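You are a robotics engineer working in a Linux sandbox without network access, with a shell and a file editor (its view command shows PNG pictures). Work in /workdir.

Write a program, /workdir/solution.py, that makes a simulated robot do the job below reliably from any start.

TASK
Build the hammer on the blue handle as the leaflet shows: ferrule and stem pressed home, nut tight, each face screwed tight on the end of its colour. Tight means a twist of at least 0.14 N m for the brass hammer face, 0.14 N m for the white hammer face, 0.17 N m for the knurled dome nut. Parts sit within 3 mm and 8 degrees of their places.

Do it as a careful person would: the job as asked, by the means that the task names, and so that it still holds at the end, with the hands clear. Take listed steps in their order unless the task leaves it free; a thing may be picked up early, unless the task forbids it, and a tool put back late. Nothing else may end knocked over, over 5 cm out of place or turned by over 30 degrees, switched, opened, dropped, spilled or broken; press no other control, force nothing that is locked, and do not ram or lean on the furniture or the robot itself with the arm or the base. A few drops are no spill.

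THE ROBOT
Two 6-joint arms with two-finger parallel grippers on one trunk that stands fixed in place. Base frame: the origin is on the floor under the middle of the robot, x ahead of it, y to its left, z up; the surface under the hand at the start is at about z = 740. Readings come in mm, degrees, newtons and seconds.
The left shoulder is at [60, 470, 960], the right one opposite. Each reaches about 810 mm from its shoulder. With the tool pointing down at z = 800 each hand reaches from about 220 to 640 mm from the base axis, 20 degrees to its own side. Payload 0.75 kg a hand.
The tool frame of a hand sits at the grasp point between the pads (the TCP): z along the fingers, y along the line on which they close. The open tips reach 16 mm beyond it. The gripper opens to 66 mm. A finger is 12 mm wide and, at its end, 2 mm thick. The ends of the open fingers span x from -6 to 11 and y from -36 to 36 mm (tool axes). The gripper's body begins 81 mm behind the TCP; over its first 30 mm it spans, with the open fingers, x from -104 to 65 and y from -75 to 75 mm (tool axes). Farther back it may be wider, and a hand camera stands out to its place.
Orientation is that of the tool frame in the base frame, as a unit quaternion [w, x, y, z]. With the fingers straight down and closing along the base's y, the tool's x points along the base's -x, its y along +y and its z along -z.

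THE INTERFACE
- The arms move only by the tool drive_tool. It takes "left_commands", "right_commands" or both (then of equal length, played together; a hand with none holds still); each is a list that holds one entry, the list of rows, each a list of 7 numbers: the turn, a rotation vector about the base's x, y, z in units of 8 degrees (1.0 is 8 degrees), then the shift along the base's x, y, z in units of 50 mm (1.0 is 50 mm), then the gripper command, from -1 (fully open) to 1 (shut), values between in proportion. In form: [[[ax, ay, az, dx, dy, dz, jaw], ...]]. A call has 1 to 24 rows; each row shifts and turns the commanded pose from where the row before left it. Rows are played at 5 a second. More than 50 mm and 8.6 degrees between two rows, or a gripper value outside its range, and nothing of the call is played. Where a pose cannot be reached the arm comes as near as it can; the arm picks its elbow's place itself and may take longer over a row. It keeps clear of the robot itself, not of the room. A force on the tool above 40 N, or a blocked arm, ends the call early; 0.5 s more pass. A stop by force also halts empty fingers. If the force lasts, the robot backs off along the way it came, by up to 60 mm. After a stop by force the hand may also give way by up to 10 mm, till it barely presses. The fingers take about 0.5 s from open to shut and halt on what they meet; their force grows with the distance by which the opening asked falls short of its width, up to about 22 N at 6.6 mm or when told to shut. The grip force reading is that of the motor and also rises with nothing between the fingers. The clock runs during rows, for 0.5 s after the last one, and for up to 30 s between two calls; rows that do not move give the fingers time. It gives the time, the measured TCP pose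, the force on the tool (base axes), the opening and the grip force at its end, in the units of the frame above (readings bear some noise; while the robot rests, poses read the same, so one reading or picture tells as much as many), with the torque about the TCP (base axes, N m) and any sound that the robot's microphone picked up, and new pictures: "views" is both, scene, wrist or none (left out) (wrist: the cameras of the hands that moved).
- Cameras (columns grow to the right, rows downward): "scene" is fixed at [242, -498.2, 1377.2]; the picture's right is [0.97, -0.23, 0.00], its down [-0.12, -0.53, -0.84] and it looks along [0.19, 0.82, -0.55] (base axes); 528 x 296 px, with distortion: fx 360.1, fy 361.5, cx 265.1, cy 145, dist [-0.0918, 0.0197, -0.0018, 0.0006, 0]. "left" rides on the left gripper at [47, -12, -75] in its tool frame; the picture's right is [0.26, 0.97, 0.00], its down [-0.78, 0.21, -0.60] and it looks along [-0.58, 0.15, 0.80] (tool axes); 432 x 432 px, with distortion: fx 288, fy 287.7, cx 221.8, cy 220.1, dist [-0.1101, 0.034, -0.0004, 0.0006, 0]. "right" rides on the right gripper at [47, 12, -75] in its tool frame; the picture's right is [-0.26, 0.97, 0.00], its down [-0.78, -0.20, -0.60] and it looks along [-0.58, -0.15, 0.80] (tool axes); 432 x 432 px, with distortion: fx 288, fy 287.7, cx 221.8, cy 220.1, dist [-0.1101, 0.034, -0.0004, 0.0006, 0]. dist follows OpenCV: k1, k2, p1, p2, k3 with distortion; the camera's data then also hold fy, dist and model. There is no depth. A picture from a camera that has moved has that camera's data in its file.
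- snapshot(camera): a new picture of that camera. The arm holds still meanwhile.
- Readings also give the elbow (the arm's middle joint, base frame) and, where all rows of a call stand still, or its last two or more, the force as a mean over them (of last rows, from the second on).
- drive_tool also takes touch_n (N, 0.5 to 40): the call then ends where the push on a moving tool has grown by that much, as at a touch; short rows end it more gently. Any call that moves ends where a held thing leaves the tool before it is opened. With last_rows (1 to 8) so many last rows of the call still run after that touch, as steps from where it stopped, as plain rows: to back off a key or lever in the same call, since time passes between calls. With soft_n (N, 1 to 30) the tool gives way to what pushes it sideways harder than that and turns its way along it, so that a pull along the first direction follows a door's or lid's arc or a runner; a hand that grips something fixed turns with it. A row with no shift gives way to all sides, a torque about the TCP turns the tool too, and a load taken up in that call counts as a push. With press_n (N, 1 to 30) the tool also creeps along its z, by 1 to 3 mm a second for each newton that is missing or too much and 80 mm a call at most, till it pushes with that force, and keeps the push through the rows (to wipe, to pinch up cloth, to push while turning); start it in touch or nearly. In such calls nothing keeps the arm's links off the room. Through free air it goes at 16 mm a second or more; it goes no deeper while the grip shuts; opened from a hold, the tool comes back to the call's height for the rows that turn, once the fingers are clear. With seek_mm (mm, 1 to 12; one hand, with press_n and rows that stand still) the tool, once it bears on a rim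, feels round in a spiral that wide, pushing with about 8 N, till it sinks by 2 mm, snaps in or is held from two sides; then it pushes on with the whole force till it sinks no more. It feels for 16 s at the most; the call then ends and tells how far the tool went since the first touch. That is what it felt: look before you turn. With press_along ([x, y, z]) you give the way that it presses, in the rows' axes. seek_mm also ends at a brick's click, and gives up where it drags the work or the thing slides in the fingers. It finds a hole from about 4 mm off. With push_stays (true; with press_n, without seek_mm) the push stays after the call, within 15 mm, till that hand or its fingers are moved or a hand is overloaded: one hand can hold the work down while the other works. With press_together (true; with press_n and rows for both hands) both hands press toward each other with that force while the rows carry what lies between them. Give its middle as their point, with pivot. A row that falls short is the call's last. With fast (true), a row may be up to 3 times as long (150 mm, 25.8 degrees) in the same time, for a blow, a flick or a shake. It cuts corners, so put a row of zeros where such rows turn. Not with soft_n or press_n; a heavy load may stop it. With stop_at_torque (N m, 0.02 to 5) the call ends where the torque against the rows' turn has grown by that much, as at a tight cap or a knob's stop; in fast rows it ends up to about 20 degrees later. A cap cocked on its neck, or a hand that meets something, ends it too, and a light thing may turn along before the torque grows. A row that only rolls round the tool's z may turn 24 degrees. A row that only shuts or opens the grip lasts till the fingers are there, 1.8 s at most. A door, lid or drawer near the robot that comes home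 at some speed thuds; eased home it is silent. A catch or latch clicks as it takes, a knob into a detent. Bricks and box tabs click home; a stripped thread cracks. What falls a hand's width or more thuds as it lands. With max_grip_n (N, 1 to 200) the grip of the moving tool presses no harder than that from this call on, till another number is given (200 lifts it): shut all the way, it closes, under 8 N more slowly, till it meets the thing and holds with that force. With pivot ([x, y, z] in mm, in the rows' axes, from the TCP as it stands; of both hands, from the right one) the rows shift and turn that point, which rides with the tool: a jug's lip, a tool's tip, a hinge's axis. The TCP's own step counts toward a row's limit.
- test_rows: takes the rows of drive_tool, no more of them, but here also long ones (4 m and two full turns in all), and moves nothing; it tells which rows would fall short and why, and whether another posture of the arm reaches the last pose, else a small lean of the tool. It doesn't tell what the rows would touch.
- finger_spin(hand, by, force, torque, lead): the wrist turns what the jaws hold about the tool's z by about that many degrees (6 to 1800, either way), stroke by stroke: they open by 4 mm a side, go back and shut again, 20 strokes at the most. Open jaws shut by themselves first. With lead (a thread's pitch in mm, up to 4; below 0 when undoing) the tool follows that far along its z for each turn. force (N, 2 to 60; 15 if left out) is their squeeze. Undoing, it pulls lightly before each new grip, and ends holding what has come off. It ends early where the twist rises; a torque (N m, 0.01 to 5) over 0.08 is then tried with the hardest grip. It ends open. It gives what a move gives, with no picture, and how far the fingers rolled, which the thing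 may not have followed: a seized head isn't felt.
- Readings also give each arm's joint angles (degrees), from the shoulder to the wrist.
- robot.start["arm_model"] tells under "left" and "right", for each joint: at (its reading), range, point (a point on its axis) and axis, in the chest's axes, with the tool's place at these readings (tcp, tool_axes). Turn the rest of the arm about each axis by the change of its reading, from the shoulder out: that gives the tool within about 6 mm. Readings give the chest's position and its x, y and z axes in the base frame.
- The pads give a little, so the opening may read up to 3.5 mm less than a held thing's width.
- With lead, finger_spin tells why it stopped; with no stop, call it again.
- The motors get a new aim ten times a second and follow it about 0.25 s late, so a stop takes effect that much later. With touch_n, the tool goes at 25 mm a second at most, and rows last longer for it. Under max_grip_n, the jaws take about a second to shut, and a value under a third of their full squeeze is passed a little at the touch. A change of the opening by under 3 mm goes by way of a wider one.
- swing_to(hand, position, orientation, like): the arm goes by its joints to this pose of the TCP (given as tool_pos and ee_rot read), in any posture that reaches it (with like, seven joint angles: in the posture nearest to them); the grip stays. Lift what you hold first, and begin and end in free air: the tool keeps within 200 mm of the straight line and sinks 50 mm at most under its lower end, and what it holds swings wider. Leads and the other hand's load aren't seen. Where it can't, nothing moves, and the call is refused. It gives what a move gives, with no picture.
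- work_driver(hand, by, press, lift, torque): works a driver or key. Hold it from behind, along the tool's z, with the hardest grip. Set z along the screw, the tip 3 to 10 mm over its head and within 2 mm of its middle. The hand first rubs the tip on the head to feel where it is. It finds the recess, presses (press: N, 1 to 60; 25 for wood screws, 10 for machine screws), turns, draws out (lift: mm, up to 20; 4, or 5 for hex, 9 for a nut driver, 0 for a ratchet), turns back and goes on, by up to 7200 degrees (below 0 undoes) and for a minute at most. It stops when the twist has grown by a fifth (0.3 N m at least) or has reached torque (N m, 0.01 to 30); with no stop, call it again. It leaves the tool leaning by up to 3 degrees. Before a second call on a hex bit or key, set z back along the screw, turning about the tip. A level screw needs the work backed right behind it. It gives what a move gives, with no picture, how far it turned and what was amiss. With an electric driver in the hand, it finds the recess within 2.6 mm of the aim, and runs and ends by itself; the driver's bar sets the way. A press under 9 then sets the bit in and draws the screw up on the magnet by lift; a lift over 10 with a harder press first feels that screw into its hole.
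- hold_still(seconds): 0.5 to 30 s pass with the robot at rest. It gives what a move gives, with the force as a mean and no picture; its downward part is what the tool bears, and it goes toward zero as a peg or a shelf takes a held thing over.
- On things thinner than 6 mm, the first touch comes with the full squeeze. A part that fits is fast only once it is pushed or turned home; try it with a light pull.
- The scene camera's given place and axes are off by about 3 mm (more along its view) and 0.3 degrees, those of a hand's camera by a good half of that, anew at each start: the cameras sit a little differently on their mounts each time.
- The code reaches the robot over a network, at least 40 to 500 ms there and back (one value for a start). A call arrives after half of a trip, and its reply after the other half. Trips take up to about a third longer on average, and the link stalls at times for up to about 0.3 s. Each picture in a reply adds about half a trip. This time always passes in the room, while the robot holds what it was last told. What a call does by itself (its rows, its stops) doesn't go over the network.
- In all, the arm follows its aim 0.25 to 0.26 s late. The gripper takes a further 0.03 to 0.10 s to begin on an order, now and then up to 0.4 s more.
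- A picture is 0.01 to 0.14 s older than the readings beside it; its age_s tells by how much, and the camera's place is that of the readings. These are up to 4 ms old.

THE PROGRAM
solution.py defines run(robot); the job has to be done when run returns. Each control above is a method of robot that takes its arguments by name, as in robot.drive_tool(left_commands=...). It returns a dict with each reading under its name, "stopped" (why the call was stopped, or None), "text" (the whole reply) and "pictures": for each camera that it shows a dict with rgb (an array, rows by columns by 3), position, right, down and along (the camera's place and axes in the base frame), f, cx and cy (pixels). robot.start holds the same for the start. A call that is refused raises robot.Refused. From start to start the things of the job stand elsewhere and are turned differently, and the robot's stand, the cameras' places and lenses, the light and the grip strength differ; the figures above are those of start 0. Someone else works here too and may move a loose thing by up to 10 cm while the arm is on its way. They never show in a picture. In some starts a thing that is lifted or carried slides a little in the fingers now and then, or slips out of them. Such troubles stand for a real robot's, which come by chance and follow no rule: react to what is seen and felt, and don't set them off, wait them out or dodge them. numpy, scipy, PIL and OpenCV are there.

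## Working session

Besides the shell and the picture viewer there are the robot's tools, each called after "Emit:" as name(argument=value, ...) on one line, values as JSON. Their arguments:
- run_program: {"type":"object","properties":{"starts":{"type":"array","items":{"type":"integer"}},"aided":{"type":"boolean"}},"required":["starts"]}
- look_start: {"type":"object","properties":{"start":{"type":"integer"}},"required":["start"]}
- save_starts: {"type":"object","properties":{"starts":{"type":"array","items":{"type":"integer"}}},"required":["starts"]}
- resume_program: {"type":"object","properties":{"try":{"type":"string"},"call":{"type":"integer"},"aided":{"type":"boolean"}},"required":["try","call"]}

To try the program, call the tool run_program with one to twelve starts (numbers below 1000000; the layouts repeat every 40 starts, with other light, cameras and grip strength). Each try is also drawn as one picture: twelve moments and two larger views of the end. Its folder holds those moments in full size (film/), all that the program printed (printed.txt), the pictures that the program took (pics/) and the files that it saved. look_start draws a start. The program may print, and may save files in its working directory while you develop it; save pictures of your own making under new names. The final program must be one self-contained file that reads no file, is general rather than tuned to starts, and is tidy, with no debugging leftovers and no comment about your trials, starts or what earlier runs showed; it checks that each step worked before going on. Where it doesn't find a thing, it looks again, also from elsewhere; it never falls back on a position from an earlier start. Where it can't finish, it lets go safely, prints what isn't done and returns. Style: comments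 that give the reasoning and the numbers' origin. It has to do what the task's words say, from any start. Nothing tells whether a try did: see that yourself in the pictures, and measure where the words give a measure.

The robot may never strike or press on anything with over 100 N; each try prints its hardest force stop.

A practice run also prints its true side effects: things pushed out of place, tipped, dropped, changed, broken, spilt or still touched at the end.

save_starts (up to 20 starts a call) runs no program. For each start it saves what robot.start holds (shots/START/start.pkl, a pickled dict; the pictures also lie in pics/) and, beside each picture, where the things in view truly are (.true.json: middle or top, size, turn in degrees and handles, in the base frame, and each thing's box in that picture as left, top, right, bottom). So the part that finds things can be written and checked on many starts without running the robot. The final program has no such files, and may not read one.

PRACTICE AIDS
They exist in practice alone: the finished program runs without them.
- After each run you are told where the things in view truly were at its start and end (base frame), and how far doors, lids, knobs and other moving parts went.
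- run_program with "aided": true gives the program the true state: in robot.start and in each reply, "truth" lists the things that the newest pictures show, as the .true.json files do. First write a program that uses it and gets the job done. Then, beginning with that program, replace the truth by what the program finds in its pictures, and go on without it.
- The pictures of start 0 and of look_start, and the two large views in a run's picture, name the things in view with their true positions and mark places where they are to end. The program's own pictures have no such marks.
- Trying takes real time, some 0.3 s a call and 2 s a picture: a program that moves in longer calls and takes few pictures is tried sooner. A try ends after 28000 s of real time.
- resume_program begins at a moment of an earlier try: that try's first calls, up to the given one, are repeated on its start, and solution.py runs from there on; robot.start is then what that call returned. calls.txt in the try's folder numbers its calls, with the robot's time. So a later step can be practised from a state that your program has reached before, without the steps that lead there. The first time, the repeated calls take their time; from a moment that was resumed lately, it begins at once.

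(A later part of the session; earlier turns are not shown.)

```bash
cd /workdir && cat src/g_cell.py src/i_handling.py src/l_job.py
```

```text
# ---------------------------------------------------------------------------------------- cell

class Cell:
    """The robot, and all that is known of what stands round it."""
    # Upper arm upright, forearm level and turned a little inward, hand down: high and out of the way.
    PARK = {"left": (-15, 0, 85, 0, 80, 0), "right": (15, 0, 85, 0, 80, 0)}

    def __init__(self, robot):
        self.robot, self.reply, self.sounds, self.commands_known = robot, robot.start, [], False
        self.parts, self.lids, self.random = make_parts(), [], np.random.default_rng(0)
        self.views = []  # the pictures from above that still show things as they lie
        self.handle, self.flats = make_holds()
        self.hammer = np.eye(4)  # its pose: it can spin and lean in its block
        self.leaflet = Leaflet.stood(LIP[0][1] + 10)  # as near as it can be, till it is seen
        self.bench = find_bench(View(robot.start["pictures"]["scene"]), 740).pose
        chest = np.array(robot.start["chest position"])
        self.arms = [Arm(self, name, shift(chest + robot.start["arm_model"][name]["point"][1]))
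                     for name in ("left", "right")]

    def call(self, control, **arguments):
        try:
            reply = getattr(self.robot, control)(**arguments)
        except self.robot.Refused as refusal:
            raise Trouble(f"{control} was refused: {refusal}") from refusal
        self.reply = {**self.reply, **reply}
        self.sounds += re.findall("[a-z]+", str(reply.get("heard") or ""))
        return reply

    def relax(self):
        """A stop of either arm changes the commanded postures of both, so both are set anew."""
        self.commands_known = False
        for arm in self.arms:
            arm.relax()
        self.commands_known = True

    @property
    def missing(self):
        return [part for part in self.parts if part.pose is None and not part.mounted and not self.holder_of(part)]

    @property
    def loose(self):
        return [part for part in self.parts if part.pose is not None and not part.mounted and not self.holder_of(part)]

    def holder_of(self, part):
        return next((arm for arm in self.arms if arm.held is part), None)

    def forget(self, part):
        part.pose, part.last_pose, part.mounted, part.gap, part.mishaps = None, part.pose, False, 0.0, 0
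        self.views = []

    def loose_solids(self, but=()):
        return [solid.moved(part.pose) for part in self.loose if part not in but for solid in part.solids]

    def hammer_solids(self, before=None):
        """The hammer as it stands, or as it will stand when that part's turn comes."""
        parts = self.parts[:self.parts.index(before)] if before else [part for part in self.parts if part.mounted]
        solids = [Bench.handle, Bench.neck] + [solid.moved(part.place) for part in parts for solid in part.solids]
        return [solid.moved(self.hammer) for solid in solids]

    def surroundings(self, but=(), sink=0.0):
        """All but the hammer and the arms. Fingertips may come nearer to the floors by the sink."""
        deck = Solid.box((-300, 190), (-650, 650), (700, 838)).moved(inv(self.bench))  # carries the arms
        floors = [floor.moved(shift(-sink * Z)) for floor in Bench.floors + self.lids]
        return [deck, Leaflet.solid.moved(self.leaflet), *floors, *Bench.fixtures, *self.loose_solids(but)]

    def solids(self):
        return self.surroundings() + self.hammer_solids()

    def height(self, points):
        """The level of what is under these points."""
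        level = np.full(points.shape[:-1], TABLE_Z)
        for solid in Bench.floors + self.lids + [Bench.lip, Bench.block, Bench.holder]:
            top = solid.corners[:, 2].max()
            level = np.where(solid.distance(points * (1, 1, 0) + (top - 0.1) * Z) < 0, np.maximum(level, top), level)
        return level

    def screens(self):
        """What can hide a loose part."""
        return [Bench.board.moved(shift(-2 * Z)), Bench.lip, Bench.block, Bench.holder, *self.hammer_solids()]

    def park(self, arm):
        if sweep(arm.joints, self.PARK[arm.name]) > 30:
            arm.travel(self.PARK[arm.name])
# ------------------------------------------------------------------------------------ handling

PUT_DOWN_COST, HAND_OVER_COST = 3.0, 4.0
HOVER = 22  # the gap from which a part is brought to the hammer
LIFT = 45  # clears the lip, the block and the parts that lie low
SINK = 9  # so much nearer than to other things the fingertips may come to the floor

Grasp = namedtuple("Grasp", "cost arm grip opening")


def turner(cell, part):
    """The arm that screws the part on: the one that its end faces, or the nearer one if it faces up."""
    end = apply(cell.hammer @ part.seat, 400 * Z)
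    return min(cell.arms, key=lambda arm: norm(arm.calibration.shoulder[:3, 3] - end))


def best_seat(arm, part, grip):
    """The cost of mounting the part with this grip, and the part's pose on the hammer that suits best."""
    seats, pitch = arm.cell.hammer @ part.seat @ part.rolls[::2], pitch_of(grip)
    if (pitch > (56 if not part.torque else 35 if part.shape is NUT else 9)
            or norm(apply(inv(grip), (Hand.PAD_X, 0, part.depth))[:2]) > 12
            or part.torque and arm is not turner(arm.cell, part)):
        return np.inf, None
    home = seats @ inv(grip)
    way = np.array([seats @ shift((part.ledges[0] + HOVER) * Z) @ inv(grip), home, home @ shift(-part.approach * Z)])
    costs = arm.awkwardness(way, arm.cell.surroundings([part]), part.width + 12) + (pitch / 24) ** 2
    if part.torque:  # the wrist should have its whole roll ahead of it
        costs += (arm.calibration.joints(home)[:, 5] + 180) / 200
    return costs.min(), seats[costs.argmin()]


def later_costs(cell, part):
    """For each arm and each of the part's grips: the cost of mounting it at once, and by the best detour."""
    direct = {arm: np.array([best_seat(arm, part, grip)[0] if cost == 0 else np.inf
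                             for grip, cost in zip(part.grips, part.grip_costs)]) for arm in cell.arms}
    pitches, regrasp = pitch_of(part.grips), PUT_DOWN_COST + np.min([*direct.values()])
    # An arm that cannot mount the part has to set it down far off, and a hand that leans reaches farther.
    leaning = {arm: pitches / 50 if np.isfinite(direct[arm].min()) else pitches / 25 - 1 for arm in cell.arms}
    return direct, {arm: np.where(is_upright(part.grips), regrasp + leaning[arm] ** 2,
                                  HAND_OVER_COST + min(direct[arm.other][pitches.argmin()], regrasp)) for arm in cell.arms}


def best_grasp(cell, part, pose, later, solids, every=1):
    """The best way to take the part from that pose, given what each arm's grips cost later on."""
    best = Grasp(np.inf, None, None, None)
    for these, margin, arm in itertools.product((part.grip_costs < 1, part.grip_costs >= 1), (9, 6, 4, 2.5), later):
        costs = later[arm] + part.grip_costs + risk(margin)
        these = these & (costs < best.cost)
        grips = (part.grips[these, None] @ part.rolls[::every]).reshape(-1, 4, 4)
        tools = pose @ inv(grips)
        lean = angle(tools[:, :3, 2], -Z)
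        costs = np.repeat(costs[these], len(part.rolls[::every])) + (lean / 60) ** 2
        tips = apply(tools, grid((-1.2, 8.6), (-part.width / 2, part.width / 2), [Hand.TIP]))
        hopeful = (costs < best.cost) & (lean < 62) & np.all(tips[..., 2] > cell.height(tips) + 0.3, axis=-1)
        if hopeful.any():
            tools, opening = tools[hopeful], part.widest + 2 * margin
            way = np.array([tools @ shift(-back * Z) for back in (part.approach, 18, 0)] + [shift(LIFT * Z) @ tools])
            costs = costs[hopeful] + arm.awkwardness(way, solids, opening)
            if costs.min() < best.cost:
                best = Grasp(costs.min(), arm, grips[hopeful][costs.argmin()], opening)
    return best


def plan_grasp(cell, part, hammer, at_once=True, but=()):
    direct, detour = later_costs(cell, part)
    later = {arm: np.minimum(direct[arm], detour[arm]) if at_once else detour[arm] for arm in cell.arms}
    return best_grasp(cell, part, part.pose, later, cell.surroundings([part, *but], SINK) + hammer)


def take(arm, part, tool):
    """Comes on along the fingers to that pose and shuts them on the part."""
    start, opening, tip = arm.tool, arm.opening, Hand.TIP * Z
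    clear = tool @ shift((22 - part.approach) * Z)
    arm.glide(clear)
    arm.settle(tip, clear @ shift(tip), np.clip((opening - part.widest) / 6, 1, 2.5), 4)
    arm.glide(tool @ shift(-2 * Z), 5, free=False)
    if norm(arm.place(tip, tool)[0] - tip) < 9:
        arm.settle(tip, tool @ shift(tip), 1.0, 1.0)
    miss = norm(arm.place(tip, tool)[0] - tip)
    if miss < 5:
        arm.open(0)
        if part.width - 5 < arm.opening < part.widest + 4:
            arm.held, arm.grip = part, inv(arm.tool) @ part.pose
            arm.grip[1, 3] = (inv(tool) @ part.pose)[1, 3]  # the fingers draw it to their middle
            return
    found = f"stopped {miss:.0f} mm short of" if miss >= 5 else f"shut to {arm.opening:.0f} mm on"
    part.mishaps += 1
    if not part.mounted:
        arm.cell.forget(part)
    arm.open(opening)
    arm.glide(start)
    raise Trouble(f"the {arm.name} hand {found} the {part.name}")


def pick(cell, part, at_once=True):
    """Lifts the part from where it lies, after a last look from just above it."""
    for arm in cell.arms:
        if arm.held:
            put_down(arm)
    for _ in range(4):
        locate(cell, part)
        _, arm, grip, opening = plan_grasp(cell, part, cell.hammer_solids(), at_once)
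        if arm is None:
            cell.forget(part)
            raise Trouble(f"neither hand can get at the {part.name}")
        cell.park(arm.other)
        arm.open(opening)
        arm.travel(part.pose @ inv(grip) @ shift(-part.approach * Z))
        if still_there(cell, part, arm.look()):
            take(arm, part, part.pose @ inv(grip))
            arm.glide(shift(LIFT * Z) @ arm.tool)
            arm.sight_load()
            return arm
    raise Trouble(f"the {part.name} is never where it was seen")


def place_for(arm):
    """A pose on the board for the part in the hand, upright if the grip allows, where it can be taken well in its turn."""
    cell, part = arm.cell, arm.held
    places = grid(np.arange(BOARD[0][0] + 30, LIP[0][0], 18), np.arange(BOARD[1][0] + 30, BOARD[1][1] - 29, 18), [0])
    attitude = turn(X, 180) @ arm.grip  # under a hand that points straight down
    axis = Z if is_upright(arm.grip) else -Z if pitch_of(arm.grip) > 136 else attitude[:3, 2] * (1, 1, 0)
    attitude = frame(0 * Z, axis, attitude[:3, 0] * (1, 1, 99)) @ shift(-part.middle)
    attitude = shift(-apply(attitude, part.skin)[:, 2].min() * Z) @ attitude
    poses = (shift(places)[:, None] @ turn(Z, np.arange(0, 360, 30)) @ attitude).reshape(-1, 4, 4)
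    tools = poses @ inv(arm.grip)
    way = np.array([shift(LIFT * Z) @ tools, tools, tools @ shift(-part.approach * Z)])
    room = gaps(apply(poses, part.skin), [Bench.rest, *Bench.fixtures, *cell.loose_solids()], 50).min(axis=1)
    costs = arm.awkwardness(way, cell.surroundings([], SINK) + cell.hammer_solids(), part.widest + 14)
    costs += np.where(room > 12, risk(room / 3), np.inf)  # its neighbours need room for the fingers too
    costs += (poses[:, 0, 3] / 150) ** 2  # away from the bench's edge
    solids, (direct, detour) = cell.surroundings([], SINK) + cell.hammer_solids(part), later_costs(cell, part)
    some = [k for k in costs.reshape(-1, 12).argmin(axis=1) + np.arange(0, len(costs), 12) if np.isfinite(costs[k])]
    if not some:
        raise Trouble(f"there is no place to stand the {part.name}")
    # Failing a good place, one will do from which the arm that mounts the part can fetch it nearer.
    mounter = min(direct, key=lambda arm: direct[arm].min())
    for later in (direct, {mounter: np.where(is_upright(part.grips) & (part.grip_costs == 0), detour[mounter], np.inf)}):
        totals = [costs[k] + min(best_grasp(cell, part, poses[k], later, solids, 4).cost, 99) for k in some]
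        if min(totals) < 20:
            break
    return poses[some[np.argmin(totals)]]


def put_down(arm):
    part, place = arm.held, place_for(arm)
    arm.cell.park(arm.other)
    arm.travel(shift(LIFT * Z) @ place @ inv(arm.grip))
    arm.sight_load()
    arm.glide(shift(5 * Z) @ place @ inv(arm.grip))
    arm.advance(arm.grip[:3, 3], shift(place[:3, 3]), -3)
    arm.release()
    part.pose = place


def hand_over(giver):
    """The other hand takes the part from above, with its fingers between those of the giver."""
    cell, taker, part = giver.cell, giver.other, giver.held
    if part.shape is HEAD and pitch_of(giver.grip) < 80:
        giver.grip = part.overturned(giver.grip)  # its top and bottom are alike
    meetings, hands = giver.grip @ inv(part.take_overs), [Hand.at(round(width)) for width in (part.width, part.widest + 14)]
    room = np.min([gaps(apply(at, a.skin[0]), b.solids, 10).min(axis=1)
                   for a, b, at in itertools.product(hands, hands, (meetings, inv(meetings)))], axis=0)
    grip = part.take_overs[np.argmax(room - abs(meetings[:, 1, 1]))]
    middle = apply(inv(cell.bench), cell.random.uniform((280, -80, 820), (480, 80, 1100), (6000, 3)))
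    poses = pose(Rotation.random(len(middle), cell.random).as_matrix(), middle)
    gives, takes, back = poses @ inv(giver.grip), poses @ inv(grip), shift(-part.approach * Z)
    costs = (giver.awkwardness(np.array([gives, gives @ back]), cell.solids(), WIDE_OPEN)
             + taker.awkwardness(np.array([takes @ back, takes]), cell.solids(), WIDE_OPEN)
             + middle[:, 2] / 200 + (middle[:, 0] / 120) ** 2)  # low and over the board, in case it falls
    for k in costs.argsort()[:min(50, np.isfinite(costs).sum())]:
        if taker.clearance(taker.calibration.joints(takes[k]), giver.solids(giver.calibration.joints(gives[k]))[-2:]) > 20:
            break
    else:
        raise Trouble(f"the hands cannot meet to pass the {part.name}")
    giver.travel(gives[k])
    giver.sight_load()
    part.pose = giver.tool @ giver.grip
    taker.open(part.widest + 18)
    taker.travel(part.pose @ inv(grip) @ back)
    view = taker.look()
    view.screens = [solid.moved(giver.tool) for solid in Hand.at(round(giver.opening)).fingers]
    fit = search_near(part.shape, part.pose, [view], spread(2, 1.5))
    if fit.support > 0.5:
        part.pose = fit.pose
    take(taker, part, part.pose @ inv(grip))
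    giver.release()
    cell.park(giver)
    taker.sight_load()


def bars_the_way(cell, other, part):
    if other.pose is None or part.pose is None or cell.holder_of(part) or norm((other.pose - part.pose)[:3, 3]) > 80:
        return False
    with_it, without = (plan_grasp(cell, part, cell.hammer_solids(), but=but).cost for but in ([], [other]))
    return with_it > without + 4 * PUT_DOWN_COST


def fetch(cell, part):
    """Gives the arm that holds the part, once one holds it so that it can be mounted."""
    if part.mishaps > 1 and cell.holder_of(part):  # it may lie in the fingers quite otherwise than it seems
        put_down(cell.holder_of(part))
        cell.forget(part)
    for other in cell.parts:
        if other is not part and not other.mounted and bars_the_way(cell, other, part):
            move_aside(cell, other)
    for _ in range(8):
        arm = cell.holder_of(part) or pick(cell, part)
        if not is_upright(arm.grip):
            hand_over(arm)
        elif best_seat(arm, part, arm.grip)[0] < np.min([*later_costs(cell, part)[0].values()]) + PUT_DOWN_COST + 2:
            return arm
        else:
            put_down(arm)
    raise Trouble(f"no hand gets a good grip on the {part.name}")


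def move_aside(cell, part):
    arm = cell.holder_of(part) or pick(cell, part, at_once=False)
    if not is_upright(arm.grip):
        hand_over(arm)
    put_down(cell.holder_of(part))


def lay_ready(cell, part):
    """Moves a part now if the growing hammer would bar the way to it."""
    if cell.holder_of(part) or part.pose is not None and (
            plan_grasp(cell, part, cell.hammer_solids(part)).cost
            > plan_grasp(cell, part, cell.hammer_solids(), at_once=False).cost + 1):
        move_aside(cell, part)
# ------------------------------------------------------------------------------------- the job

def recover(cell):
    """Gets both hands clear of the hammer after trouble. A hand that still has a loose part keeps it."""
    if not cell.commands_known:
        cell.relax()
    for arm in sorted(cell.arms, key=lambda arm: arm.held not in cell.parts):  # the steadying hand lets go last
        part = arm.held
        if part and part.mounted:
            part.mishaps += arm.has_lost_hold
            arm.release()
        elif part:
            seat = cell.hammer @ part.seat
            foot = arm.place(arm.grip[:3, 3], seat)[0]
            way_out = part.ledges[0] + HOVER - foot[2] if norm(foot[:2]) < 12 and foot[2] > -10 else 0
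            if arm.has_lost_hold:
                cell.forget(part)
                part.mounted = way_out > 0  # it may have dropped into place, so the hammer is looked at first
                arm.release()
            elif way_out > 0:
                arm.glide(shift(way_out * seat[:3, 2]) @ arm.tool)


def persist(step, cell, *arguments, tries=12):
    """Does a step, and takes it up again from how things then stand if it runs into trouble. Tells whether it worked."""
    for _ in range(tries):
        try:
            recover(cell)
            step(cell, *arguments)
            return True
        except (Trouble, ArithmeticError, LookupError, ValueError) as trouble:  # a state past reckoning is trouble too
            print(f"Trouble: {trouble}")
            cell.commands_known = False
    return False


def clear_away(cell, arm):
    """Leaves the hand empty and out of the way."""
    if arm.held:
        put_down(arm)
    cell.park(arm)


def run(robot):
    cell = Cell(robot)
    undone = list(cell.parts)
    if persist(survey, cell):
        for part in cell.parts[1:]:
            persist(lay_ready, cell, part, tries=3)
        for part in cell.parts:
            if persist(screw_on if part.torque else slide_on, cell, part):
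                undone.remove(part)
            elif not (part.torque and part.mounted):  # the screwed parts do not rest on one another
                break
    for arm in cell.arms:
        persist(clear_away, cell, arm, tries=3)
    print(f"Not done: {', '.join(part.name for part in undone)}." if undone else "The hammer is built.")
```

```bash
cd /workdir && cat src/j_mounting.py src/k_screwing.py
```

```text
# ------------------------------------------------------------------------------------ mounting

HOME = 2.4  # the 3 mm that the task allows, less the error of a picture


def ends_swapped(hammer, at, view):
    """Whether the head shows brass, which is over 0.5 redder than white, on the end that was taken for the white one."""
    head, shades = dict(hammer.members)[HEAD], []
    for end in (WHITE_END, BRASS_END):
        band = apply(head @ end, circle(14.2, -2, 36)[0])
        band = apply(at, band[~hammer.hides(apply(inv(at), view.eye), band)])
        pixels = view.project(band[view.sees(band)])
        shades.append(np.median(sample(view.channels[REDDER], pixels[None])) if len(pixels) > 8 else np.nan)
    return bool(shades[0] - shades[1] > 0.35)


def sight_hammer(arm, but=None):
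    """Sees how the hammer leans and how far it has spun in its block. Gives the picture."""
    cell, view = arm.cell, copy(arm.look())
    view.screens = view.screens + [solid.moved(arm.tool) for solid in arm.load]
    members = [(part.shape, part.place) for part in (cell.handle, *cell.parts)
               if part.mounted and (part is not but or part.shape is HEAD)]  # the head alone shows the spin
    spins = HEAD in dict(members) and arm.other.held is not cell.flats  # a mere touch can spin it far
    poses = cell.hammer @ turn(Z, np.arange(-90, 90, 6) if spins else np.arange(-15, 16, 5) if HEAD in dict(members) else [0])
    offsets = grid(np.arange(-12, 12.1, 0.8), np.arange(-12, 12.1, 0.8), [0])
    starts = [cell.hammer, *peaks(scan(Group(members[-2:]), poses, offsets, [view]), poses, offsets, 4)]
    # Left alone it stands upright in its hole; a hand can lean it, about a point halfway up that hole.
    lean = 2 if arm.other.held and arm.other.held.mounted else 0.2
    fit = max((Fit(Group(members), turn(Z, untwist(start)[5]), [view], spread(0.4, (lean, lean, 10)),
                   (4, 3, 2, 2), shift(20 * Z), first=start) for start in starts),
              key=lambda fit: fit.support - 0.003 * min(abs(untwist(inv(cell.hammer) @ fit.pose)[5]), 30))
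    if fit.support > 0.35:
        cell.hammer = fit.pose @ turn(Z, 180 * (spins and ends_swapped(Group(members), fit.pose, view)))
    view.fit = fit
    return view


def sight_gap(cell, part, view, gaps_tried):
    """How far the part is seen to be from its seat, and how well: 0.5 to 0.9, and 0.3 to 0.55 if it is not there."""
    seat = cell.hammer @ part.seat
    poses = seat @ shift(np.outer(gaps_tried, Z))
    starts = [cell.hammer @ part.place, *peaks(scan(part.shape, poses, np.zeros((1, 3)), [view]), poses, np.zeros((1, 3)), 3)]
    fits = [Fit(part.shape, start, [view], spread((0.3, 0.3, 3), 0.5), (4, 3, 2, 2)) for start in starts]
    # The leaflet's print behind the hammer has edges everywhere, so their direction has to count too.
    scores = [(fit.support / 2 + scan(part.shape, [fit.pose], grid(*[(-0.5, 0, 0.5)] * 3), [view]).max())
              * min(fit.count / 60, 1) for fit in fits]
    return (inv(seat) @ fits[np.argmax(scores)].pose)[2, 3], max(scores)


def is_home(cell, part):
    """Measures the part's gap from the side. A picture that does not show it home is backed by two more."""
    seat, sightings, sides = cell.hammer @ part.seat, [], [-Z]
    spot = apply(seat, part.middle)
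    arm = min(cell.arms, key=lambda arm: norm(arm.tool[:3, 3] - spot))
    for _ in range(3):
        go_to_look(arm, [spot], (160, 180), (0, 70), lambda view: np.sin(np.radians(angle(view.eye - spot, seat[:3, 2]))) ** 2
                   * min(angle(view.eye - spot, np.array(sides)).min(), 30))
        view = sight_hammer(arm, part)
        sides.append(view.eye - spot)
        gap, support = sight_gap(cell, part, view, np.arange(-2, part.ledges[0] + 4, 0.7))
        if support > 0.45 + 0.06 * min(part.mishaps, 2):
            sightings.append(gap)
            part.gap = max(np.median(sightings), 0)
            if part.gap < HOME:
                return True
    if not sightings:
        cell.forget(part)
        raise Trouble(f"the {part.name} is not seen on the hammer")
    return False


def seat_for(arm, part, grip):
    cost, seat = best_seat(arm, part, grip)
    if not np.isfinite(cost):
        raise Trouble(f"the {part.name} cannot be put on as it lies in the {arm.name} hand")
    return seat


def bring(arm):
    """Takes the part in the hand to just before the hammer. Gives its pose on the seat."""
    cell, part = arm.cell, arm.held
    seat = inv(cell.hammer) @ seat_for(arm, part, arm.grip)
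    arm.travel(cell.hammer @ seat @ shift((part.ledges[0] + HOVER) * Z) @ inv(arm.grip))
    arm.sight_load()
    sight_hammer(arm)
    seat = cell.hammer @ seat
    arm.glide(seat @ shift((part.ledges[0] + 5) * Z) @ inv(arm.grip), 5)
    arm.settle(arm.grip[:3, 3], seat @ shift((part.ledges[0] + 5) * Z), 0.8, 3.5)
    return seat


def pass_ledge(arm, seat, ledge):
    """Pecks at an edge, ever wider round the aim, till the part has sunk past it."""
    foot = arm.grip[:3, 3]
    if arm.level(foot, seat) > ledge + 8:
        arm.glide(seat @ shift((ledge + 3) * Z) @ inv(arm.grip), 5, free=False)
    for count in range(16):
        before = arm.level(foot, seat)
        arm.advance(foot, seat, min(before, ledge + 1) - 7)  # about 5 N if it catches
        if arm.level(foot, seat) < ledge - 5:
            return
        if arm.level(foot, seat) > before - 1.2:
            arm.peck(foot, seat @ shift([*arm.cell.random.normal(0, min(0.15 * count, 1.4), 2), 0]), 11)
    arm.held.mishaps += 1
    raise Trouble(f"the {arm.held.name} does not go on")


def is_fast(cell):
    """Whether all press fits so far hold: each snaps as it takes, and pops if it comes loose again."""
    return cell.sounds.count("snap") - cell.sounds.count("pop") >= sum(part.snaps and part.mounted for part in cell.parts)


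def press_home(arm, point, seat):
    """Presses ever harder till the fits have snapped. Parts slide in the fingers from about 15 N on."""
    for newtons in (5, 9, 13):
        if not is_fast(arm.cell):
            arm.push(point, seat, newtons)
    arm.push(point, seat, 0)


def lower(arm, seat):
    """Takes the part in the hand down onto its seat, and lets go of it there."""
    part, foot = arm.held, arm.grip[:3, 3]
    for ledge in part.ledges:
        if arm.level(foot, seat) > ledge - 5:
            pass_ledge(arm, seat, ledge)
    part.mounted, part.mishaps = True, 0
    if arm.level(foot, seat) > 9:
        arm.glide(seat @ shift(3 * Z) @ inv(arm.grip), 5, free=False)
    arm.advance(foot, seat, -4)
    press_home(arm, foot, seat)
    part.gap = 0.0
    if part.shape is FERRULE and not is_fast(arm.cell):
        # Its two ends look nearly alike, but it takes hold only with the right one first.
        part.mounted, arm.grip = False, part.overturned(arm.grip)
        raise Trouble("the ferrule does not snap, so it is turned over")
    arm.release()


def retake(cell, part):
    """Grips a part again that is on the hammer but not home. Gives the arm and the part's pose on the seat."""
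    costs = later_costs(cell, part)[0]
    arm = min(costs, key=lambda arm: costs[arm].min())
    grip = part.grips[costs[arm].argmin()]
    seat = inv(cell.hammer) @ seat_for(arm, part, grip)
    cell.park(arm.other)
    arm.travel(cell.hammer @ seat @ shift(part.gap * Z) @ inv(grip) @ shift(-part.approach * Z))
    arm.open(part.widest + 14)
    sight_hammer(arm)
    part.pose = cell.hammer @ seat @ shift(part.gap * Z)
    take(arm, part, part.pose @ inv(grip))
    return arm, cell.hammer @ seat


def slide_on(cell, part):
    """Puts the part on, and presses it again till it is seen to be home and, if it is a press fit, heard to be fast."""
    if not part.mounted:
        arm = fetch(cell, part)
        cell.park(arm.other)
        lower(arm, bring(arm))
    elif not is_home(cell, part) or not is_fast(cell):
        lower(*retake(cell, part))
    if not is_home(cell, part) or not is_fast(cell):
        raise Trouble(f"the {part.name} is {part.gap:.1f} mm from its seat, {'fast' if is_fast(cell) else 'with no snap'}")
# ------------------------------------------------------------------------------------ screwing
# The handle spins freely in its block, so one hand steadies the hammer while the other turns.

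FULL_ROLL = 160
# Fingers that slip round a part which is home walk off it within some 100 degrees.
SHORT_ROLL = 35


def spin_posture(arm, part):
    """The posture with the wrist's axis through the part, and its lean: as much as the arm's reach calls for."""
    place = arm.cell.hammer @ part.place
    point, axis, leans = apply(place, part.hold), place[:3, 2], np.arange(0, 25, 0.5)
    hinge = unit(np.cross(axis, arm.calibration.shoulder[:3, 3] - point))
    tools = shift(point) @ turn(hinge, leans) @ frame(0 * Z, -axis) @ shift(-part.depth * Z)
    postures = arm.calibration.joints(tools @ twist(arm.calibration.error[12:])) * (1, 1, 1, 1, 1, 0)
    # With the elbow straighter than this, the scatter of its aim grows to several millimetres of height.
    first = np.argmax((leeway(postures) > 0) & (postures[:, 2] > 36))
    return postures[first], leans[first]


def steady(arm, hold, part):
    """Takes hold of the hammer, clear of the room that the other hand sweeps as it turns the part."""
    cell, opening = arm.cell, hold.width + 24
    if arm.held is hold:
        return
    if not arm.other.held:
        cell.park(arm.other)
    work = arm.other.calibration.tool(spin_posture(arm.other, part)[0])
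    room = [Solid.cylinder(*size).moved(work) for size in ((55, (-70, -5)), (85, (-92, -68)), (118, (-170, -92)))]
    tools = cell.hammer @ hold.seat @ inv(hold.grips)
    costs = arm.awkwardness(np.array([tools @ shift(-back * Z) for back in (hold.approach, 30, 0)]),
                            cell.surroundings() + room, opening)
    if not np.isfinite(costs.min()):
        raise Trouble(f"the {arm.name} hand cannot get at the {hold.name}")
    arm.travel(tools[costs.argmin()] @ shift(-hold.approach * Z))
    arm.open(opening)
    sight_hammer(arm)
    # Fingers that shut on the flats a little askew bring the head back in line with the arms.
    hold.pose = cell.hammer @ turn(Z, -untwist(cell.hammer)[5].clip(-10, 10)) @ hold.seat
    take(arm, hold, hold.pose @ inv(hold.grips[costs.argmin()]))
    cell.hammer = hold.pose @ inv(hold.seat)


def inspect_load(arm):
    """Has the other hand see from the side how the part leans in the fingers."""
    part, start = arm.held, arm.tool @ arm.grip
    hand = [solid.moved(arm.tool) for solid in Hand.at(round(arm.opening)).solids]
    pivot = arm.tool @ shift(apply(arm.grip, part.hold))
    go_to_look(arm.other, [pivot[:3, 3]], (150, 190), (0, 75), lambda view: view.sees(apply(start, part.skin), hand).mean()
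               * (1 - unit(apply(inv(start), view.eye))[2] ** 2) ** 2 / norm(view.eye - pivot[:3, 3]))
    view = copy(arm.other.look())
    view.screens = hand + arm.cell.hammer_solids()
    poses, offsets = pivot @ turn(Y, SWINGS) @ inv(pivot) @ start, grid(*[np.arange(-8, 8.1, 0.7)] * 2, [0]) @ view.pose[:3, :3].T
    fit = max((Fit(part.shape, start, [view], spread(4, (2, 8, 2)), (4, 3, 2, 2), pivot, first=first)
               for first in [start, *peaks(scan(part.shape, poses, offsets, [view]), poses, offsets, 6)]),
              key=lambda fit: fit.support - 0.004 * norm(fit.move[3:]))
    # With little of the bench in view that camera's aim is 2 degrees off, so only a clear lean counts, and no shift.
    if fit.support > 0.55 and fit.count > 25 and abs(fit.move[4]) > 4:
        arm.grip = inv(arm.tool) @ pivot @ turn(Y, fit.move[4]) @ inv(pivot) @ start
    return fit


def first_turn(arm, seat):
    """Turns the part about its own axis as far as the arm can: by the wrist alone, unless the hand leans."""
    if pitch_of(arm.grip) < 9:
        arm.roll(FULL_ROLL - arm.command[5])
    else:
        postures = arm.calibration.joints(seat @ turn(Z, -np.arange(0, 200, 5)) @ inv(seat) @ arm.tool)
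        slack = leeway(postures)
        arm.follow(postures[np.cumprod(slack > min(slack[0], 0) - 2) > 0], free=False)


def holds_on(arm, seat):
    """Pulls lightly at the part. The steadying hand yields, so what tells is the distance between the hands."""
    foot, command = arm.grip[:3, 3], arm.command
    before = norm(apply(inv(arm.other.tool) @ arm.tool, foot))
    arm.advance(foot, seat, arm.level(foot, seat) + 9)
    if norm(apply(inv(arm.other.tool) @ arm.tool, foot)) > before + 3:
        return False
    arm.play(np.linspace(arm.command, command, 4)[1:], rest=2)
    arm.push(foot, seat, 0)
    return True


def start_thread(arm):
    """Sets the part on the plain tip of its thread and turns it, till a light pull no longer takes it off."""
    cell, part = arm.cell, arm.held
    for count in range(3):
        seat = bring(arm) @ shift([*cell.random.normal(0, 0.4 * count, 2), 0])
        foot, start = arm.grip[:3, 3], arm.joints[5]
        arm.advance(foot, seat, part.ledges[0] - 5)
        for _ in range(3):
            if arm.level(foot, seat) > part.ledges[0] - 1:
                arm.peck(foot, seat, 8)
        arm.push(foot, seat, 2.5)
        part.mounted, part.gap = True, part.thread
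        first_turn(arm, seat)
        part.gap -= part.lead * (arm.joints[5] - start) / 360
        if holds_on(arm, seat):
            part.mishaps = 0
            return
        part.mounted = False
        arm.glide(seat @ shift(15 * Z) @ inv(seat) @ arm.tool)
    part.mishaps += 1
    raise Trouble(f"the {part.name} does not take on its thread")


def regrip(arm, part, roll, aside, idle=None):
    """Lets go of the part, rolls the wrist back to that angle, and grips it again where it is seen.

    To the list idle it adds what the torque reads while the wrist rolls forward with nothing in the hand.
    """
    cell, tips, level = arm.cell, np.array([aside, 0, Hand.TIP]), max(part.gap + 3, 4.5)
    clear = 12 if part.shape is NUT else level  # round the nut, the fingertips pass over the head
    posture = np.r_[spin_posture(arm, part)[0][:5], roll]
    if arm.held is part:
        arm.open(part.width + 14)
        arm.settle(Hand.TIP * Z, cell.hammer @ part.seat @ shift(clear * Z), 3, 3)
        arm.roll(roll - arm.command[5])
    else:
        arm.travel(arm.calibration.tool(posture) @ shift(-part.approach * Z))
        arm.open(part.width + 14)
        sight_hammer(arm)
        arm.held, posture = part, np.r_[spin_posture(arm, part)[0][:5], roll]
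    tool = arm.calibration.tool(posture)
    if angle(tool[:3, 2], arm.tool[:3, 2]) > 2.5 or norm(tool[:3, 3] - arm.tool[:3, 3]) > 20:
        arm.glide(tool @ shift((part.gap - clear) * Z), 5)
    for _ in range(0 if idle is None or len(idle) > 5 else 3):
        arm.roll(4, rest=0)
        idle.append(arm.resistance)
    sight_hammer(arm)
    arm.settle(tips, cell.hammer @ part.seat @ shift(level * Z), 1.2, 1.5)
    arm.open(0)
    if abs(arm.opening - part.width) > 4:
        raise Trouble(f"the {arm.name} hand shut to {arm.opening:.0f} mm on the {part.name}")


def run_down(arm, nut):
    """Turns the nut till it clamps the head. The stem then creeps round in the handle, and the head shows it."""
    cell, closed = arm.cell, 0
    for _ in range(60):
        # A hand that leans rides up and down on the nut as it rolls, which also calls for short strokes.
        reach = SHORT_ROLL if nut.gap < 1.5 else 45 if spin_posture(arm, nut)[1] > 7 else FULL_ROLL
        before = cell.hammer
        regrip(arm, nut, -reach, 1.5)
        nut.gap = (nut.gap + sight_gap(cell, nut, arm.views[-1], np.arange(-2, 10, 0.7))[0]) / 2
        closed += nut.gap < 0.6
        if closed > 6 or closed > 1 and untwist(inv(before) @ cell.hammer)[5] < -3:
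            return
        try:
            arm.roll(2 * reach)
        except Stopped:
            if nut.gap < 1.8:
                return
        nut.gap = max(nut.gap - nut.lead * reach / 180, 0)
    raise Trouble("the nut does not come down")


def square_up(arm, nut):
    """Spins the whole hammer by its nut till the head lies across the board, where both hands can get at it."""
    for _ in range(6):
        yaw = untwist(arm.cell.hammer)[5].clip(-2 * SHORT_ROLL, 2 * SHORT_ROLL)
        if abs(yaw) < 10:
            break
        if arm.other.held:
            arm.other.release()
        regrip(arm, nut, -yaw / 2, 1.5)
        arm.roll(yaw)
        arm.cell.hammer = arm.cell.hammer @ turn(Z, -yaw)
        sight_hammer(arm)


def tighten(arm, part):
    """Turns the part in small steps while it feels the torque. Tells whether the part has proved tight."""
    reach = SHORT_ROLL if part.shape is NUT else FULL_ROLL
    idle, peaks = [], []
    for _ in range(14):
        step, slow_steps, peak = 4, 8 * (part.gap < 0.5 or any(np.array(peaks[-1:]) > 1)), 0.0
        regrip(arm, part, -reach, 2.0, idle)
        while arm.command[5] + step < reach + 5 and peak < 2 * part.torque and (slow_steps or peak < part.torque):
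            try:
                arm.roll(step, rest=0)
            except Stopped:
                break
            part.gap = max(part.gap - part.lead * step / 360, 0)
            torque = arm.resistance - np.percentile(idle, 70)
            # Once the part is home the torque grows by 0.01 N m a degree, till the fingers slip near 0.3 N m.
            slow_steps = 7 if torque >= part.torque > peak else max(slow_steps - 1, 0)
            step, peak = 4 if slow_steps else 18, max(peak, torque)
        peaks.append(peak / part.torque)
        # The thread's own friction is in the reading too, so the measure has to be passed well and repeatedly.
        if any(len(peaks) >= times and min(peaks[-times:]) >= factor for times, factor in ((2, 1.9), (3, 1.5), (5, 1.15))):
            return True
    return False


def screw_on(cell, part):
    """Screws the part on till it is felt to be tight and seen to be home."""
    is_nut, arm = part.shape is NUT, turner(cell, part)
    if part.mounted:
        is_home(cell, part)
    else:
        fetch(cell, part)
        cell.park(arm.other)
        arm.travel(seat_for(arm, part, arm.grip) @ shift((part.ledges[0] + HOVER) * Z) @ inv(arm.grip))
        inspect_load(arm)
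        steady(arm.other, cell.handle if is_nut else cell.flats, part)
        start_thread(arm)
    if is_nut:
        steady(arm.other, cell.handle, part)
        run_down(arm, part)
        square_up(arm, part)
        arm.release()
    steady(arm.other, cell.flats, part)
    tight = tighten(arm, part)
    if is_nut and not is_fast(cell):
        press_home(arm, Hand.TIP * Z, cell.hammer)
    arm.release()
    cell.park(arm.other)
    if not is_home(cell, part) or not tight:
        raise Trouble(f"the {part.name} is {part.gap:.1f} mm from its seat and {'feels' if tight else 'does not feel'} tight")
```

```bash
cd /workdir && cat src/b_shapes.py | sed -n 1,254p
```

```text
# -------------------------------------------------------------------------------------- shapes
# Sizes not given by the task were measured by fitting these shapes to calibrated hand pictures.
# A shape's outline(eye) gives the edge points seen from there, their directions (the shape lies
# to the left of them in the picture) and, for each, the colour channel that rises outward.

ANY, BRIGHTER, BLUER, GREENER, REDDER = range(5)

TABLE_Z, MAT_Z = -14.0, -12.0
BOARD = (-135, 115), (-230, 230), (-10.5, 0)
MAT = (-155, 300), (-250.2, 250.2), (TABLE_Z, MAT_Z)
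LIP = (107, 115), (-230, 230), (0, 21.6)
BLOCK = (-40.15, 40.15), (-50.15, 50.15), (0, 36.3)
HOLDER = (25, 65), (135, 195), (0, 30)
REST = (20, 64), (-145, -125), (0, 8)
HANDLE_TOP = 153.5


def line(a, b, count, trim=0.0):
    a, b = np.array(a, float), np.array(b, float)
    along = trim + (1 - 2 * trim) * (np.arange(count) + 0.5) / count
    return a + np.outer(along, b - a), np.tile(unit(b - a), (count, 1))


def circle(radius, z, count):
    around = 2 * np.pi * np.arange(count) / count
    cos, sin = np.cos(around), np.sin(around)
    return np.c_[radius * cos, radius * sin, np.full(count, z)], np.c_[-sin, cos, 0 * cos]


def box_outline(box, eye, counts):
    """The edges of a box between a face that looks at the eye and one that does not."""
    pieces = [(np.zeros((0, 3)), np.zeros((0, 3)))]
    for k, high_i, high_j in itertools.product(range(3), (0, 1), (0, 1)):
        i, j = (k + 1) % 3, (k + 2) % 3
        sees_i = (eye[i] > box[i][high_i]) == high_i
        sees_j = (eye[j] > box[j][high_j]) == high_j
        if counts[k] and sees_i != sees_j:
            ends = np.zeros((2, 3))
            ends[:, i], ends[:, j], ends[:, k] = box[i][high_i], box[j][high_j], box[k]
            pieces.append(line(*(ends if (high_i == high_j) == sees_i else ends[::-1]), counts[k]))
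    return joined(pieces)


def joined(pieces):
    return tuple(np.concatenate(column) for column in zip(*pieces))


def chosen(points, directions, keep, channel):
    return points[keep], directions[keep], np.full(len(points), channel)[keep]


class Turned:
    """A shape of revolution about z, given by (radius, height) from bottom to top, outside and in the bore.

    A third number marks a corner that is sharp enough to show as a line even when both its sides are seen.
    """

    def __init__(self, outside, bore=(), channel=ANY):
        self.outside, self.bore = (np.array([p[:2] for p in side], float).reshape(-1, 2) for side in (outside, bore))
        self.channel = channel
        self.radius, self.length = self.outside.max(axis=0)
        ring = [*outside, *(bore[::-1] or [(0, self.length), (0, outside[0][1])])]
        self.corners, self.sharp = np.array([p[:2] for p in ring], float), np.array([len(p) > 2 for p in ring])
        self.sides = np.roll(self.corners, -1, axis=0) - self.corners
        self.normals = unit(self.sides)[:, ::-1] * (1, -1)
        # Points round each corner, and stations along each side, about 1.5 mm apart.
        counts = np.rint(4 * self.corners[:, 0]).astype(int)
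        self.of_corner = np.repeat(np.arange(len(ring)), counts)
        self.around = np.concatenate([2 * np.pi * np.arange(n) / max(n, 1) for n in counts])
        counts = np.rint(norm(self.sides, axis=1) / 1.5).astype(int)
        self.of_side = np.repeat(np.arange(len(ring)), counts)
        along = np.concatenate([(np.arange(n) + 0.5) / max(n, 1) for n in counts])
        self.stations = self.corners[self.of_side] + along[:, None] * self.sides[self.of_side]

    def radius_at(self, heights):
        return np.interp(heights, self.outside[:, 1], self.outside[:, 0], left=0, right=0)

    def contains(self, points):
        radii, heights = np.hypot(points[..., 0], points[..., 1]), points[..., 2]
        hollow = np.interp(heights, self.bore[:, 1], self.bore[:, 0], left=0, right=0) if len(self.bore) else 0
        return (radii >= hollow + 0.02) & (radii < self.radius_at(heights) - 0.02)

    def hides(self, eye, points):
        """Tests each sight line just off its point, and all along where it passes the shape."""
        middle, rays = self.outside[[0, -1], 1].mean(), unit(eye - points)
        size = np.hypot(self.radius, self.length - middle)
        passing = np.sum((middle * Z - points) * rays, axis=1) + np.arange(-size, size, 2.5)[:, None]
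        steps = np.r_[np.outer([0.4, 1, 2], np.ones(len(points))), passing.clip(3.5)]
        return self.contains(points + steps[..., None] * rays).any(axis=0)

    def outline(self, eye):
        def swept(flat, around):
            return np.c_[flat[:, 0] * np.cos(around), flat[:, 0] * np.sin(around), flat[:, 1]]

        points = swept(self.corners[self.of_corner], self.around)
        before, after = (swept(self.normals[self.of_corner - k], self.around) for k in (1, 0))
        facing = np.array([np.sum(normal * unit(eye - points), axis=1) for normal in (before, after)])
        rim = facing.prod(axis=0) < 0
        keep = rim | (self.sharp[self.of_corner] & (facing.min(axis=0) > 0.15))
        tangents = np.c_[-np.sin(self.around), np.cos(self.around), 0 * self.around]
        outer = rim & (self.of_corner < len(self.outside))
        pieces = [(points[keep], tangents[keep], (before + after)[keep], outer[keep])]
        # Along a side, the sight line grazes where it is square to the normal.
        normals = self.normals[self.of_side]
        cosine = ((self.stations[:, 0] - normals[:, 1] * (eye[2] - self.stations[:, 1]) / (normals[:, 0] + 1e-9))
                  / (norm(eye[:2]) + 1e-9))
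        keep = (abs(cosine) < 0.97) & (normals[:, 0] > 0)
        for side in (1, -1):
            around = np.arctan2(eye[1], eye[0]) + side * np.arccos(cosine[keep])
            pieces.append((swept(self.stations[keep], around), swept(unit(self.sides)[self.of_side][keep], around),
                           swept(normals[keep], around), np.ones(len(around), bool)))
        points, directions, outward, outer = joined(pieces)
        directions *= np.where(np.sum(np.cross(points - eye, directions) * outward, axis=1) > 0, 1, -1)[:, None]
        return chosen(points, directions, ~self.hides(eye, points), np.where(outer, self.channel, ANY))


class Drilled:
    """A box that stands on z = 0, with a hole along z."""

    def __init__(self, box, radius):
        self.box, self.radius, self.solid = box, radius, Solid.box(*box)

    def outline(self, eye):
        mouth = circle(self.radius, self.box[2][1] * (eye[2] > 0), 24)
        return chosen(*joined([box_outline(self.box, eye, (16, 14, 14)), mouth]), slice(None), ANY)

    def hides(self, eye, points):
        return self.solid.hides(eye, points, -0.1)


class Group:
    """Shapes that belong together, each with its pose."""

    def __init__(self, members, radius=None, length=None):
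        self.members, self.radius, self.length = members, radius, length

    def outline(self, eye):
        pieces = []
        for shape, at in self.members:
            points, directions, channels = shape.outline(apply(inv(at), eye))
            pieces.append((apply(at, points), directions @ at[:3, :3].T, channels))
        points, directions, channels = joined(pieces)
        return chosen(points, directions, ~self.hides(eye, points), channels)

    def hides(self, eye, points):
        return np.any([shape.hides(apply(inv(at), eye), apply(inv(at), points)) for shape, at in self.members], axis=0)


# A part's z axis points away from what it is put on, and z = 0 is the end that goes on first.
HANDLE = Turned([(0, 37), (12.2, 37.01), (13, 58), (14, 88), (14, 112), (13.4, 140.2), (12.7, 141.5), (10.4, 141.51),
                 (10.4, 152.7), (9.7, HANDLE_TOP)], [(0, 120), (7.2, 120.01), (7.3, 152.7, 1), (8, HANDLE_TOP)], REDDER)
FERRULE = Turned([(13.6, 0), (13.9, 0.3), (13.95, 10.8), (13.1, 11.6)],
                 [(11.5, 0), (10.9, 0.7), (10.95, 10.7, 1), (11.7, 11.6)], BLUER)
STEM = Turned([(6.3, 0), (7, 0.7), (7, 29.9), (13.5, 29.91), (13.5, 33.1, 1), (4.87, 33.11), (4.87, 90), (3.9, 90.5),
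               (3.9, 103), (3, 104, 1)])
SHANK = Turned([(4.87, 0), (4.87, 30)])
SLEEVE = Turned([(11.6, 0, 1), (11.6, 2.7), (8.5, 10), (8.5, 28), (10.6, 32), (10.6, 34, 1)],
                [(6, 0), (5.35, 0.8, 1), (5.35, 33.2, 1), (6, 34)])
NUT = Turned([(11.95, 0, 1), (11.95, 12, 1), (9.6, 15.3), (5, 17.5), (0, 18)],
             [(4.2, 0), (3.4, 0.8, 1), (3.4, 13), (0, 13.01)])
# The head has its white end toward +y, and a thinner stud there than on its brass end.
BARREL = [(12.7, -11), (12.7, -3.8, 1), (12.7, 0, 1)]
WHITE_END, BRASS_END = (frame((0, 24 * side, 13), side * Y) for side in (1, -1))
HEAD = Group([(Drilled(((-13.9, 13.9), (-12.95, 12.95), (0.1, 25.9)), 5.2), np.eye(4)),
              (Turned(BARREL + [(2.9, 0.01), (2.9, 5.5), (2.3, 6), (2.3, 7.5)]), WHITE_END),
              (Turned(BARREL + [(3.9, 0.01), (3.9, 5), (3.2, 5.5), (3.2, 7.8)]), BRASS_END)], 14, 26)
FACE_BORE = [(4.15, 0), (3.3, 0.9, 1), (3.3, 9), (0, 9.01)]
BRASS_FACE = Turned([(13.55, 0), (13.9, 0.55, 1), (14, 15.3), (12.45, 17.3, 1)], FACE_BORE, BLUER)
WHITE_FACE = Turned([(13.55, 0), (13.9, 0.55, 1), (13.9, 15.3), (13.3, 16.7), (11.5, 17.3)], FACE_BORE)
LID = Turned([(26, 0), (26, 14, 1)], channel=BLUER)  # two tin lids lie among the parts


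class Bench:
    """What stands fast: mat, parts board, steel block and handle. The cameras locate by it."""
    board, lip, block = Solid.box(*BOARD), Solid.box(*LIP), Solid.box(*BLOCK)
    handle = Solid.cylinder(15, (36, 141))
    neck = Solid.cylinder(11, (141, HANDLE_TOP))
    table, mat = Solid.box((-177, 500), (-900, 900), (-60, TABLE_Z)), Solid.box(*MAT)
    holder, rest = Solid.box(*HOLDER), Solid.box(*REST)
    wall = Solid.box((-900, 900), (570, 700), (-60, 900))
    tins, bottles = Solid.box((-120, 400), (-900, -362), (-60, 35)), Solid.box((-120, 400), (-900, -440), (-60, 80))
    trays = Solid.box((68, 400), (-900, -284), (-60, 20))
    duster, rag = Solid.box((-120, 400), (375, 900), (-60, 40)), Solid.box((120, 400), (280, 900), (-60, 35))
    floors = [table, mat, board, rest]
    fixtures = [lip, block, holder, wall, tins, bottles, trays, duster, rag]
    unseen = Solid.box((-177, 200), (-360, 360), (-60, 88))  # a travel gap above it clears the stem, wherever that stands

    @classmethod
    def outline(cls, eye):
        def clear(points, *solids):
            return ~np.any([s.hides(eye, points, 3) for s in solids + (cls.handle, cls.neck)], axis=0)

        pieces = []
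        p, d = box_outline(BOARD, eye, (24, 40, 0))
        pieces.append(chosen(p, d, clear(p, cls.block) & (p[:, 0] < 100), BLUER))
        p, d = box_outline(LIP, eye, (0, 40, 0))
        pieces.append(chosen(p, d, clear(p, cls.block) & (p[:, 2] > 5) & (p[:, 0] > 110), BLUER))
        p, d = box_outline(MAT, eye, (20, 20, 0))
        pieces.append(chosen(p, d, clear(p, cls.block, cls.board) & (p[:, 0] < 120), GREENER))
        p, d = box_outline(BLOCK, eye, (12, 14, 5))
        pieces.append(chosen(p, d, clear(p), BRIGHTER))
        return joined(pieces)


class Leaflet:
    """An A3 sheet on a stand, from the middle of its lower edge; it leans back by 30 degrees."""
    solid = Solid.box((0, 150), (-215, 215), (-12, 300))

    @staticmethod
    def stood(x, yaw=0.0):
        return shift((x, 0, -5)) @ turn(Z, yaw) @ turn(Y, 30)

    @staticmethod
    def outline(eye):
        corners = [(0, -210, 250), (0, -210, 0), (0, 210, 0), (0, 210, 250)]
        return chosen(*joined([line(a, b, 30) for a, b in zip(corners, corners[1:])]), slice(None), ANY)


class Hand:
    """The gripper at one opening, in the tool frame. A finger's y counts from its pad."""
    TIP = 16.1
    PAD_X = 3.5  # the middle of the fingertip
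    BLADE = [(8.6, -0.3, TIP), (-1.2, -0.3, TIP), (8.6, 2.4, TIP), (-1.2, 2.4, TIP), (19.5, 5, -38),
             (19.5, 26, -38), (-21, 26, -38), *grid((-30, 19.5), (7.6, 26), (-62,))]
    KNUCKLE = [(x, y, z) for x, z in ((19, -38), (25, -44), (27, -50), (25, -57), (19, -61)) for y in (5.5, 26)]
    SLIDER = grid((-28, 20), (7.3, 30), (-60, -85))
    RAIL = Solid.box((-30, 30), (-75, 75), (-115, -81))
    CAMERA = Solid.box((30, 66), (-26, 26), (-100, -68))
    BRACKET = Solid.box((-108, -40), (-36, 36), (-165, -92))
    MOTOR = Solid.box((-45, 32), (-36, 36), (-225, -115))

    def __init__(self, opening):
        self.opening = opening
        self.fingers = [Solid((np.array(piece) + Y * opening / 2) * (1, side, 1))
                        for piece in (self.BLADE, self.KNUCKLE, self.SLIDER) for side in (1, -1)]
        self.solids = self.fingers + [self.RAIL, self.CAMERA, self.BRACKET, self.MOTOR]

    @staticmethod
    @lru_cache(maxsize=None)
    def at(opening):
        return Hand(opening)

    @cached_property
    def skin(self):
        """Points all over the hand, and the berth that each needs: more where its place is less sure."""
        points = np.concatenate([solid.skin(9 if k < 2 else 26) for k, solid in enumerate(self.solids)])
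        return points, np.interp(-points[:, 2], (0, 100), (0, 2))

    def outline(self, eye):
        p, d = joined([line((19.4, 26.05, -38), (8.55, 2.44, self.TIP), 24, 0.06),
                       line((8.55, -0.27, self.TIP), (-1.15, -0.27, self.TIP), 8, 0.16),
                       line((-1.15, -0.27, self.TIP), (-27.8, 7.3, -56), 24, 0.02)])
        p, mirror = p + Y * self.opening / 2, np.array([1, -1, 1])
        return chosen(np.r_[p, p * mirror], np.r_[d, -d * mirror], slice(None), BRIGHTER)
```

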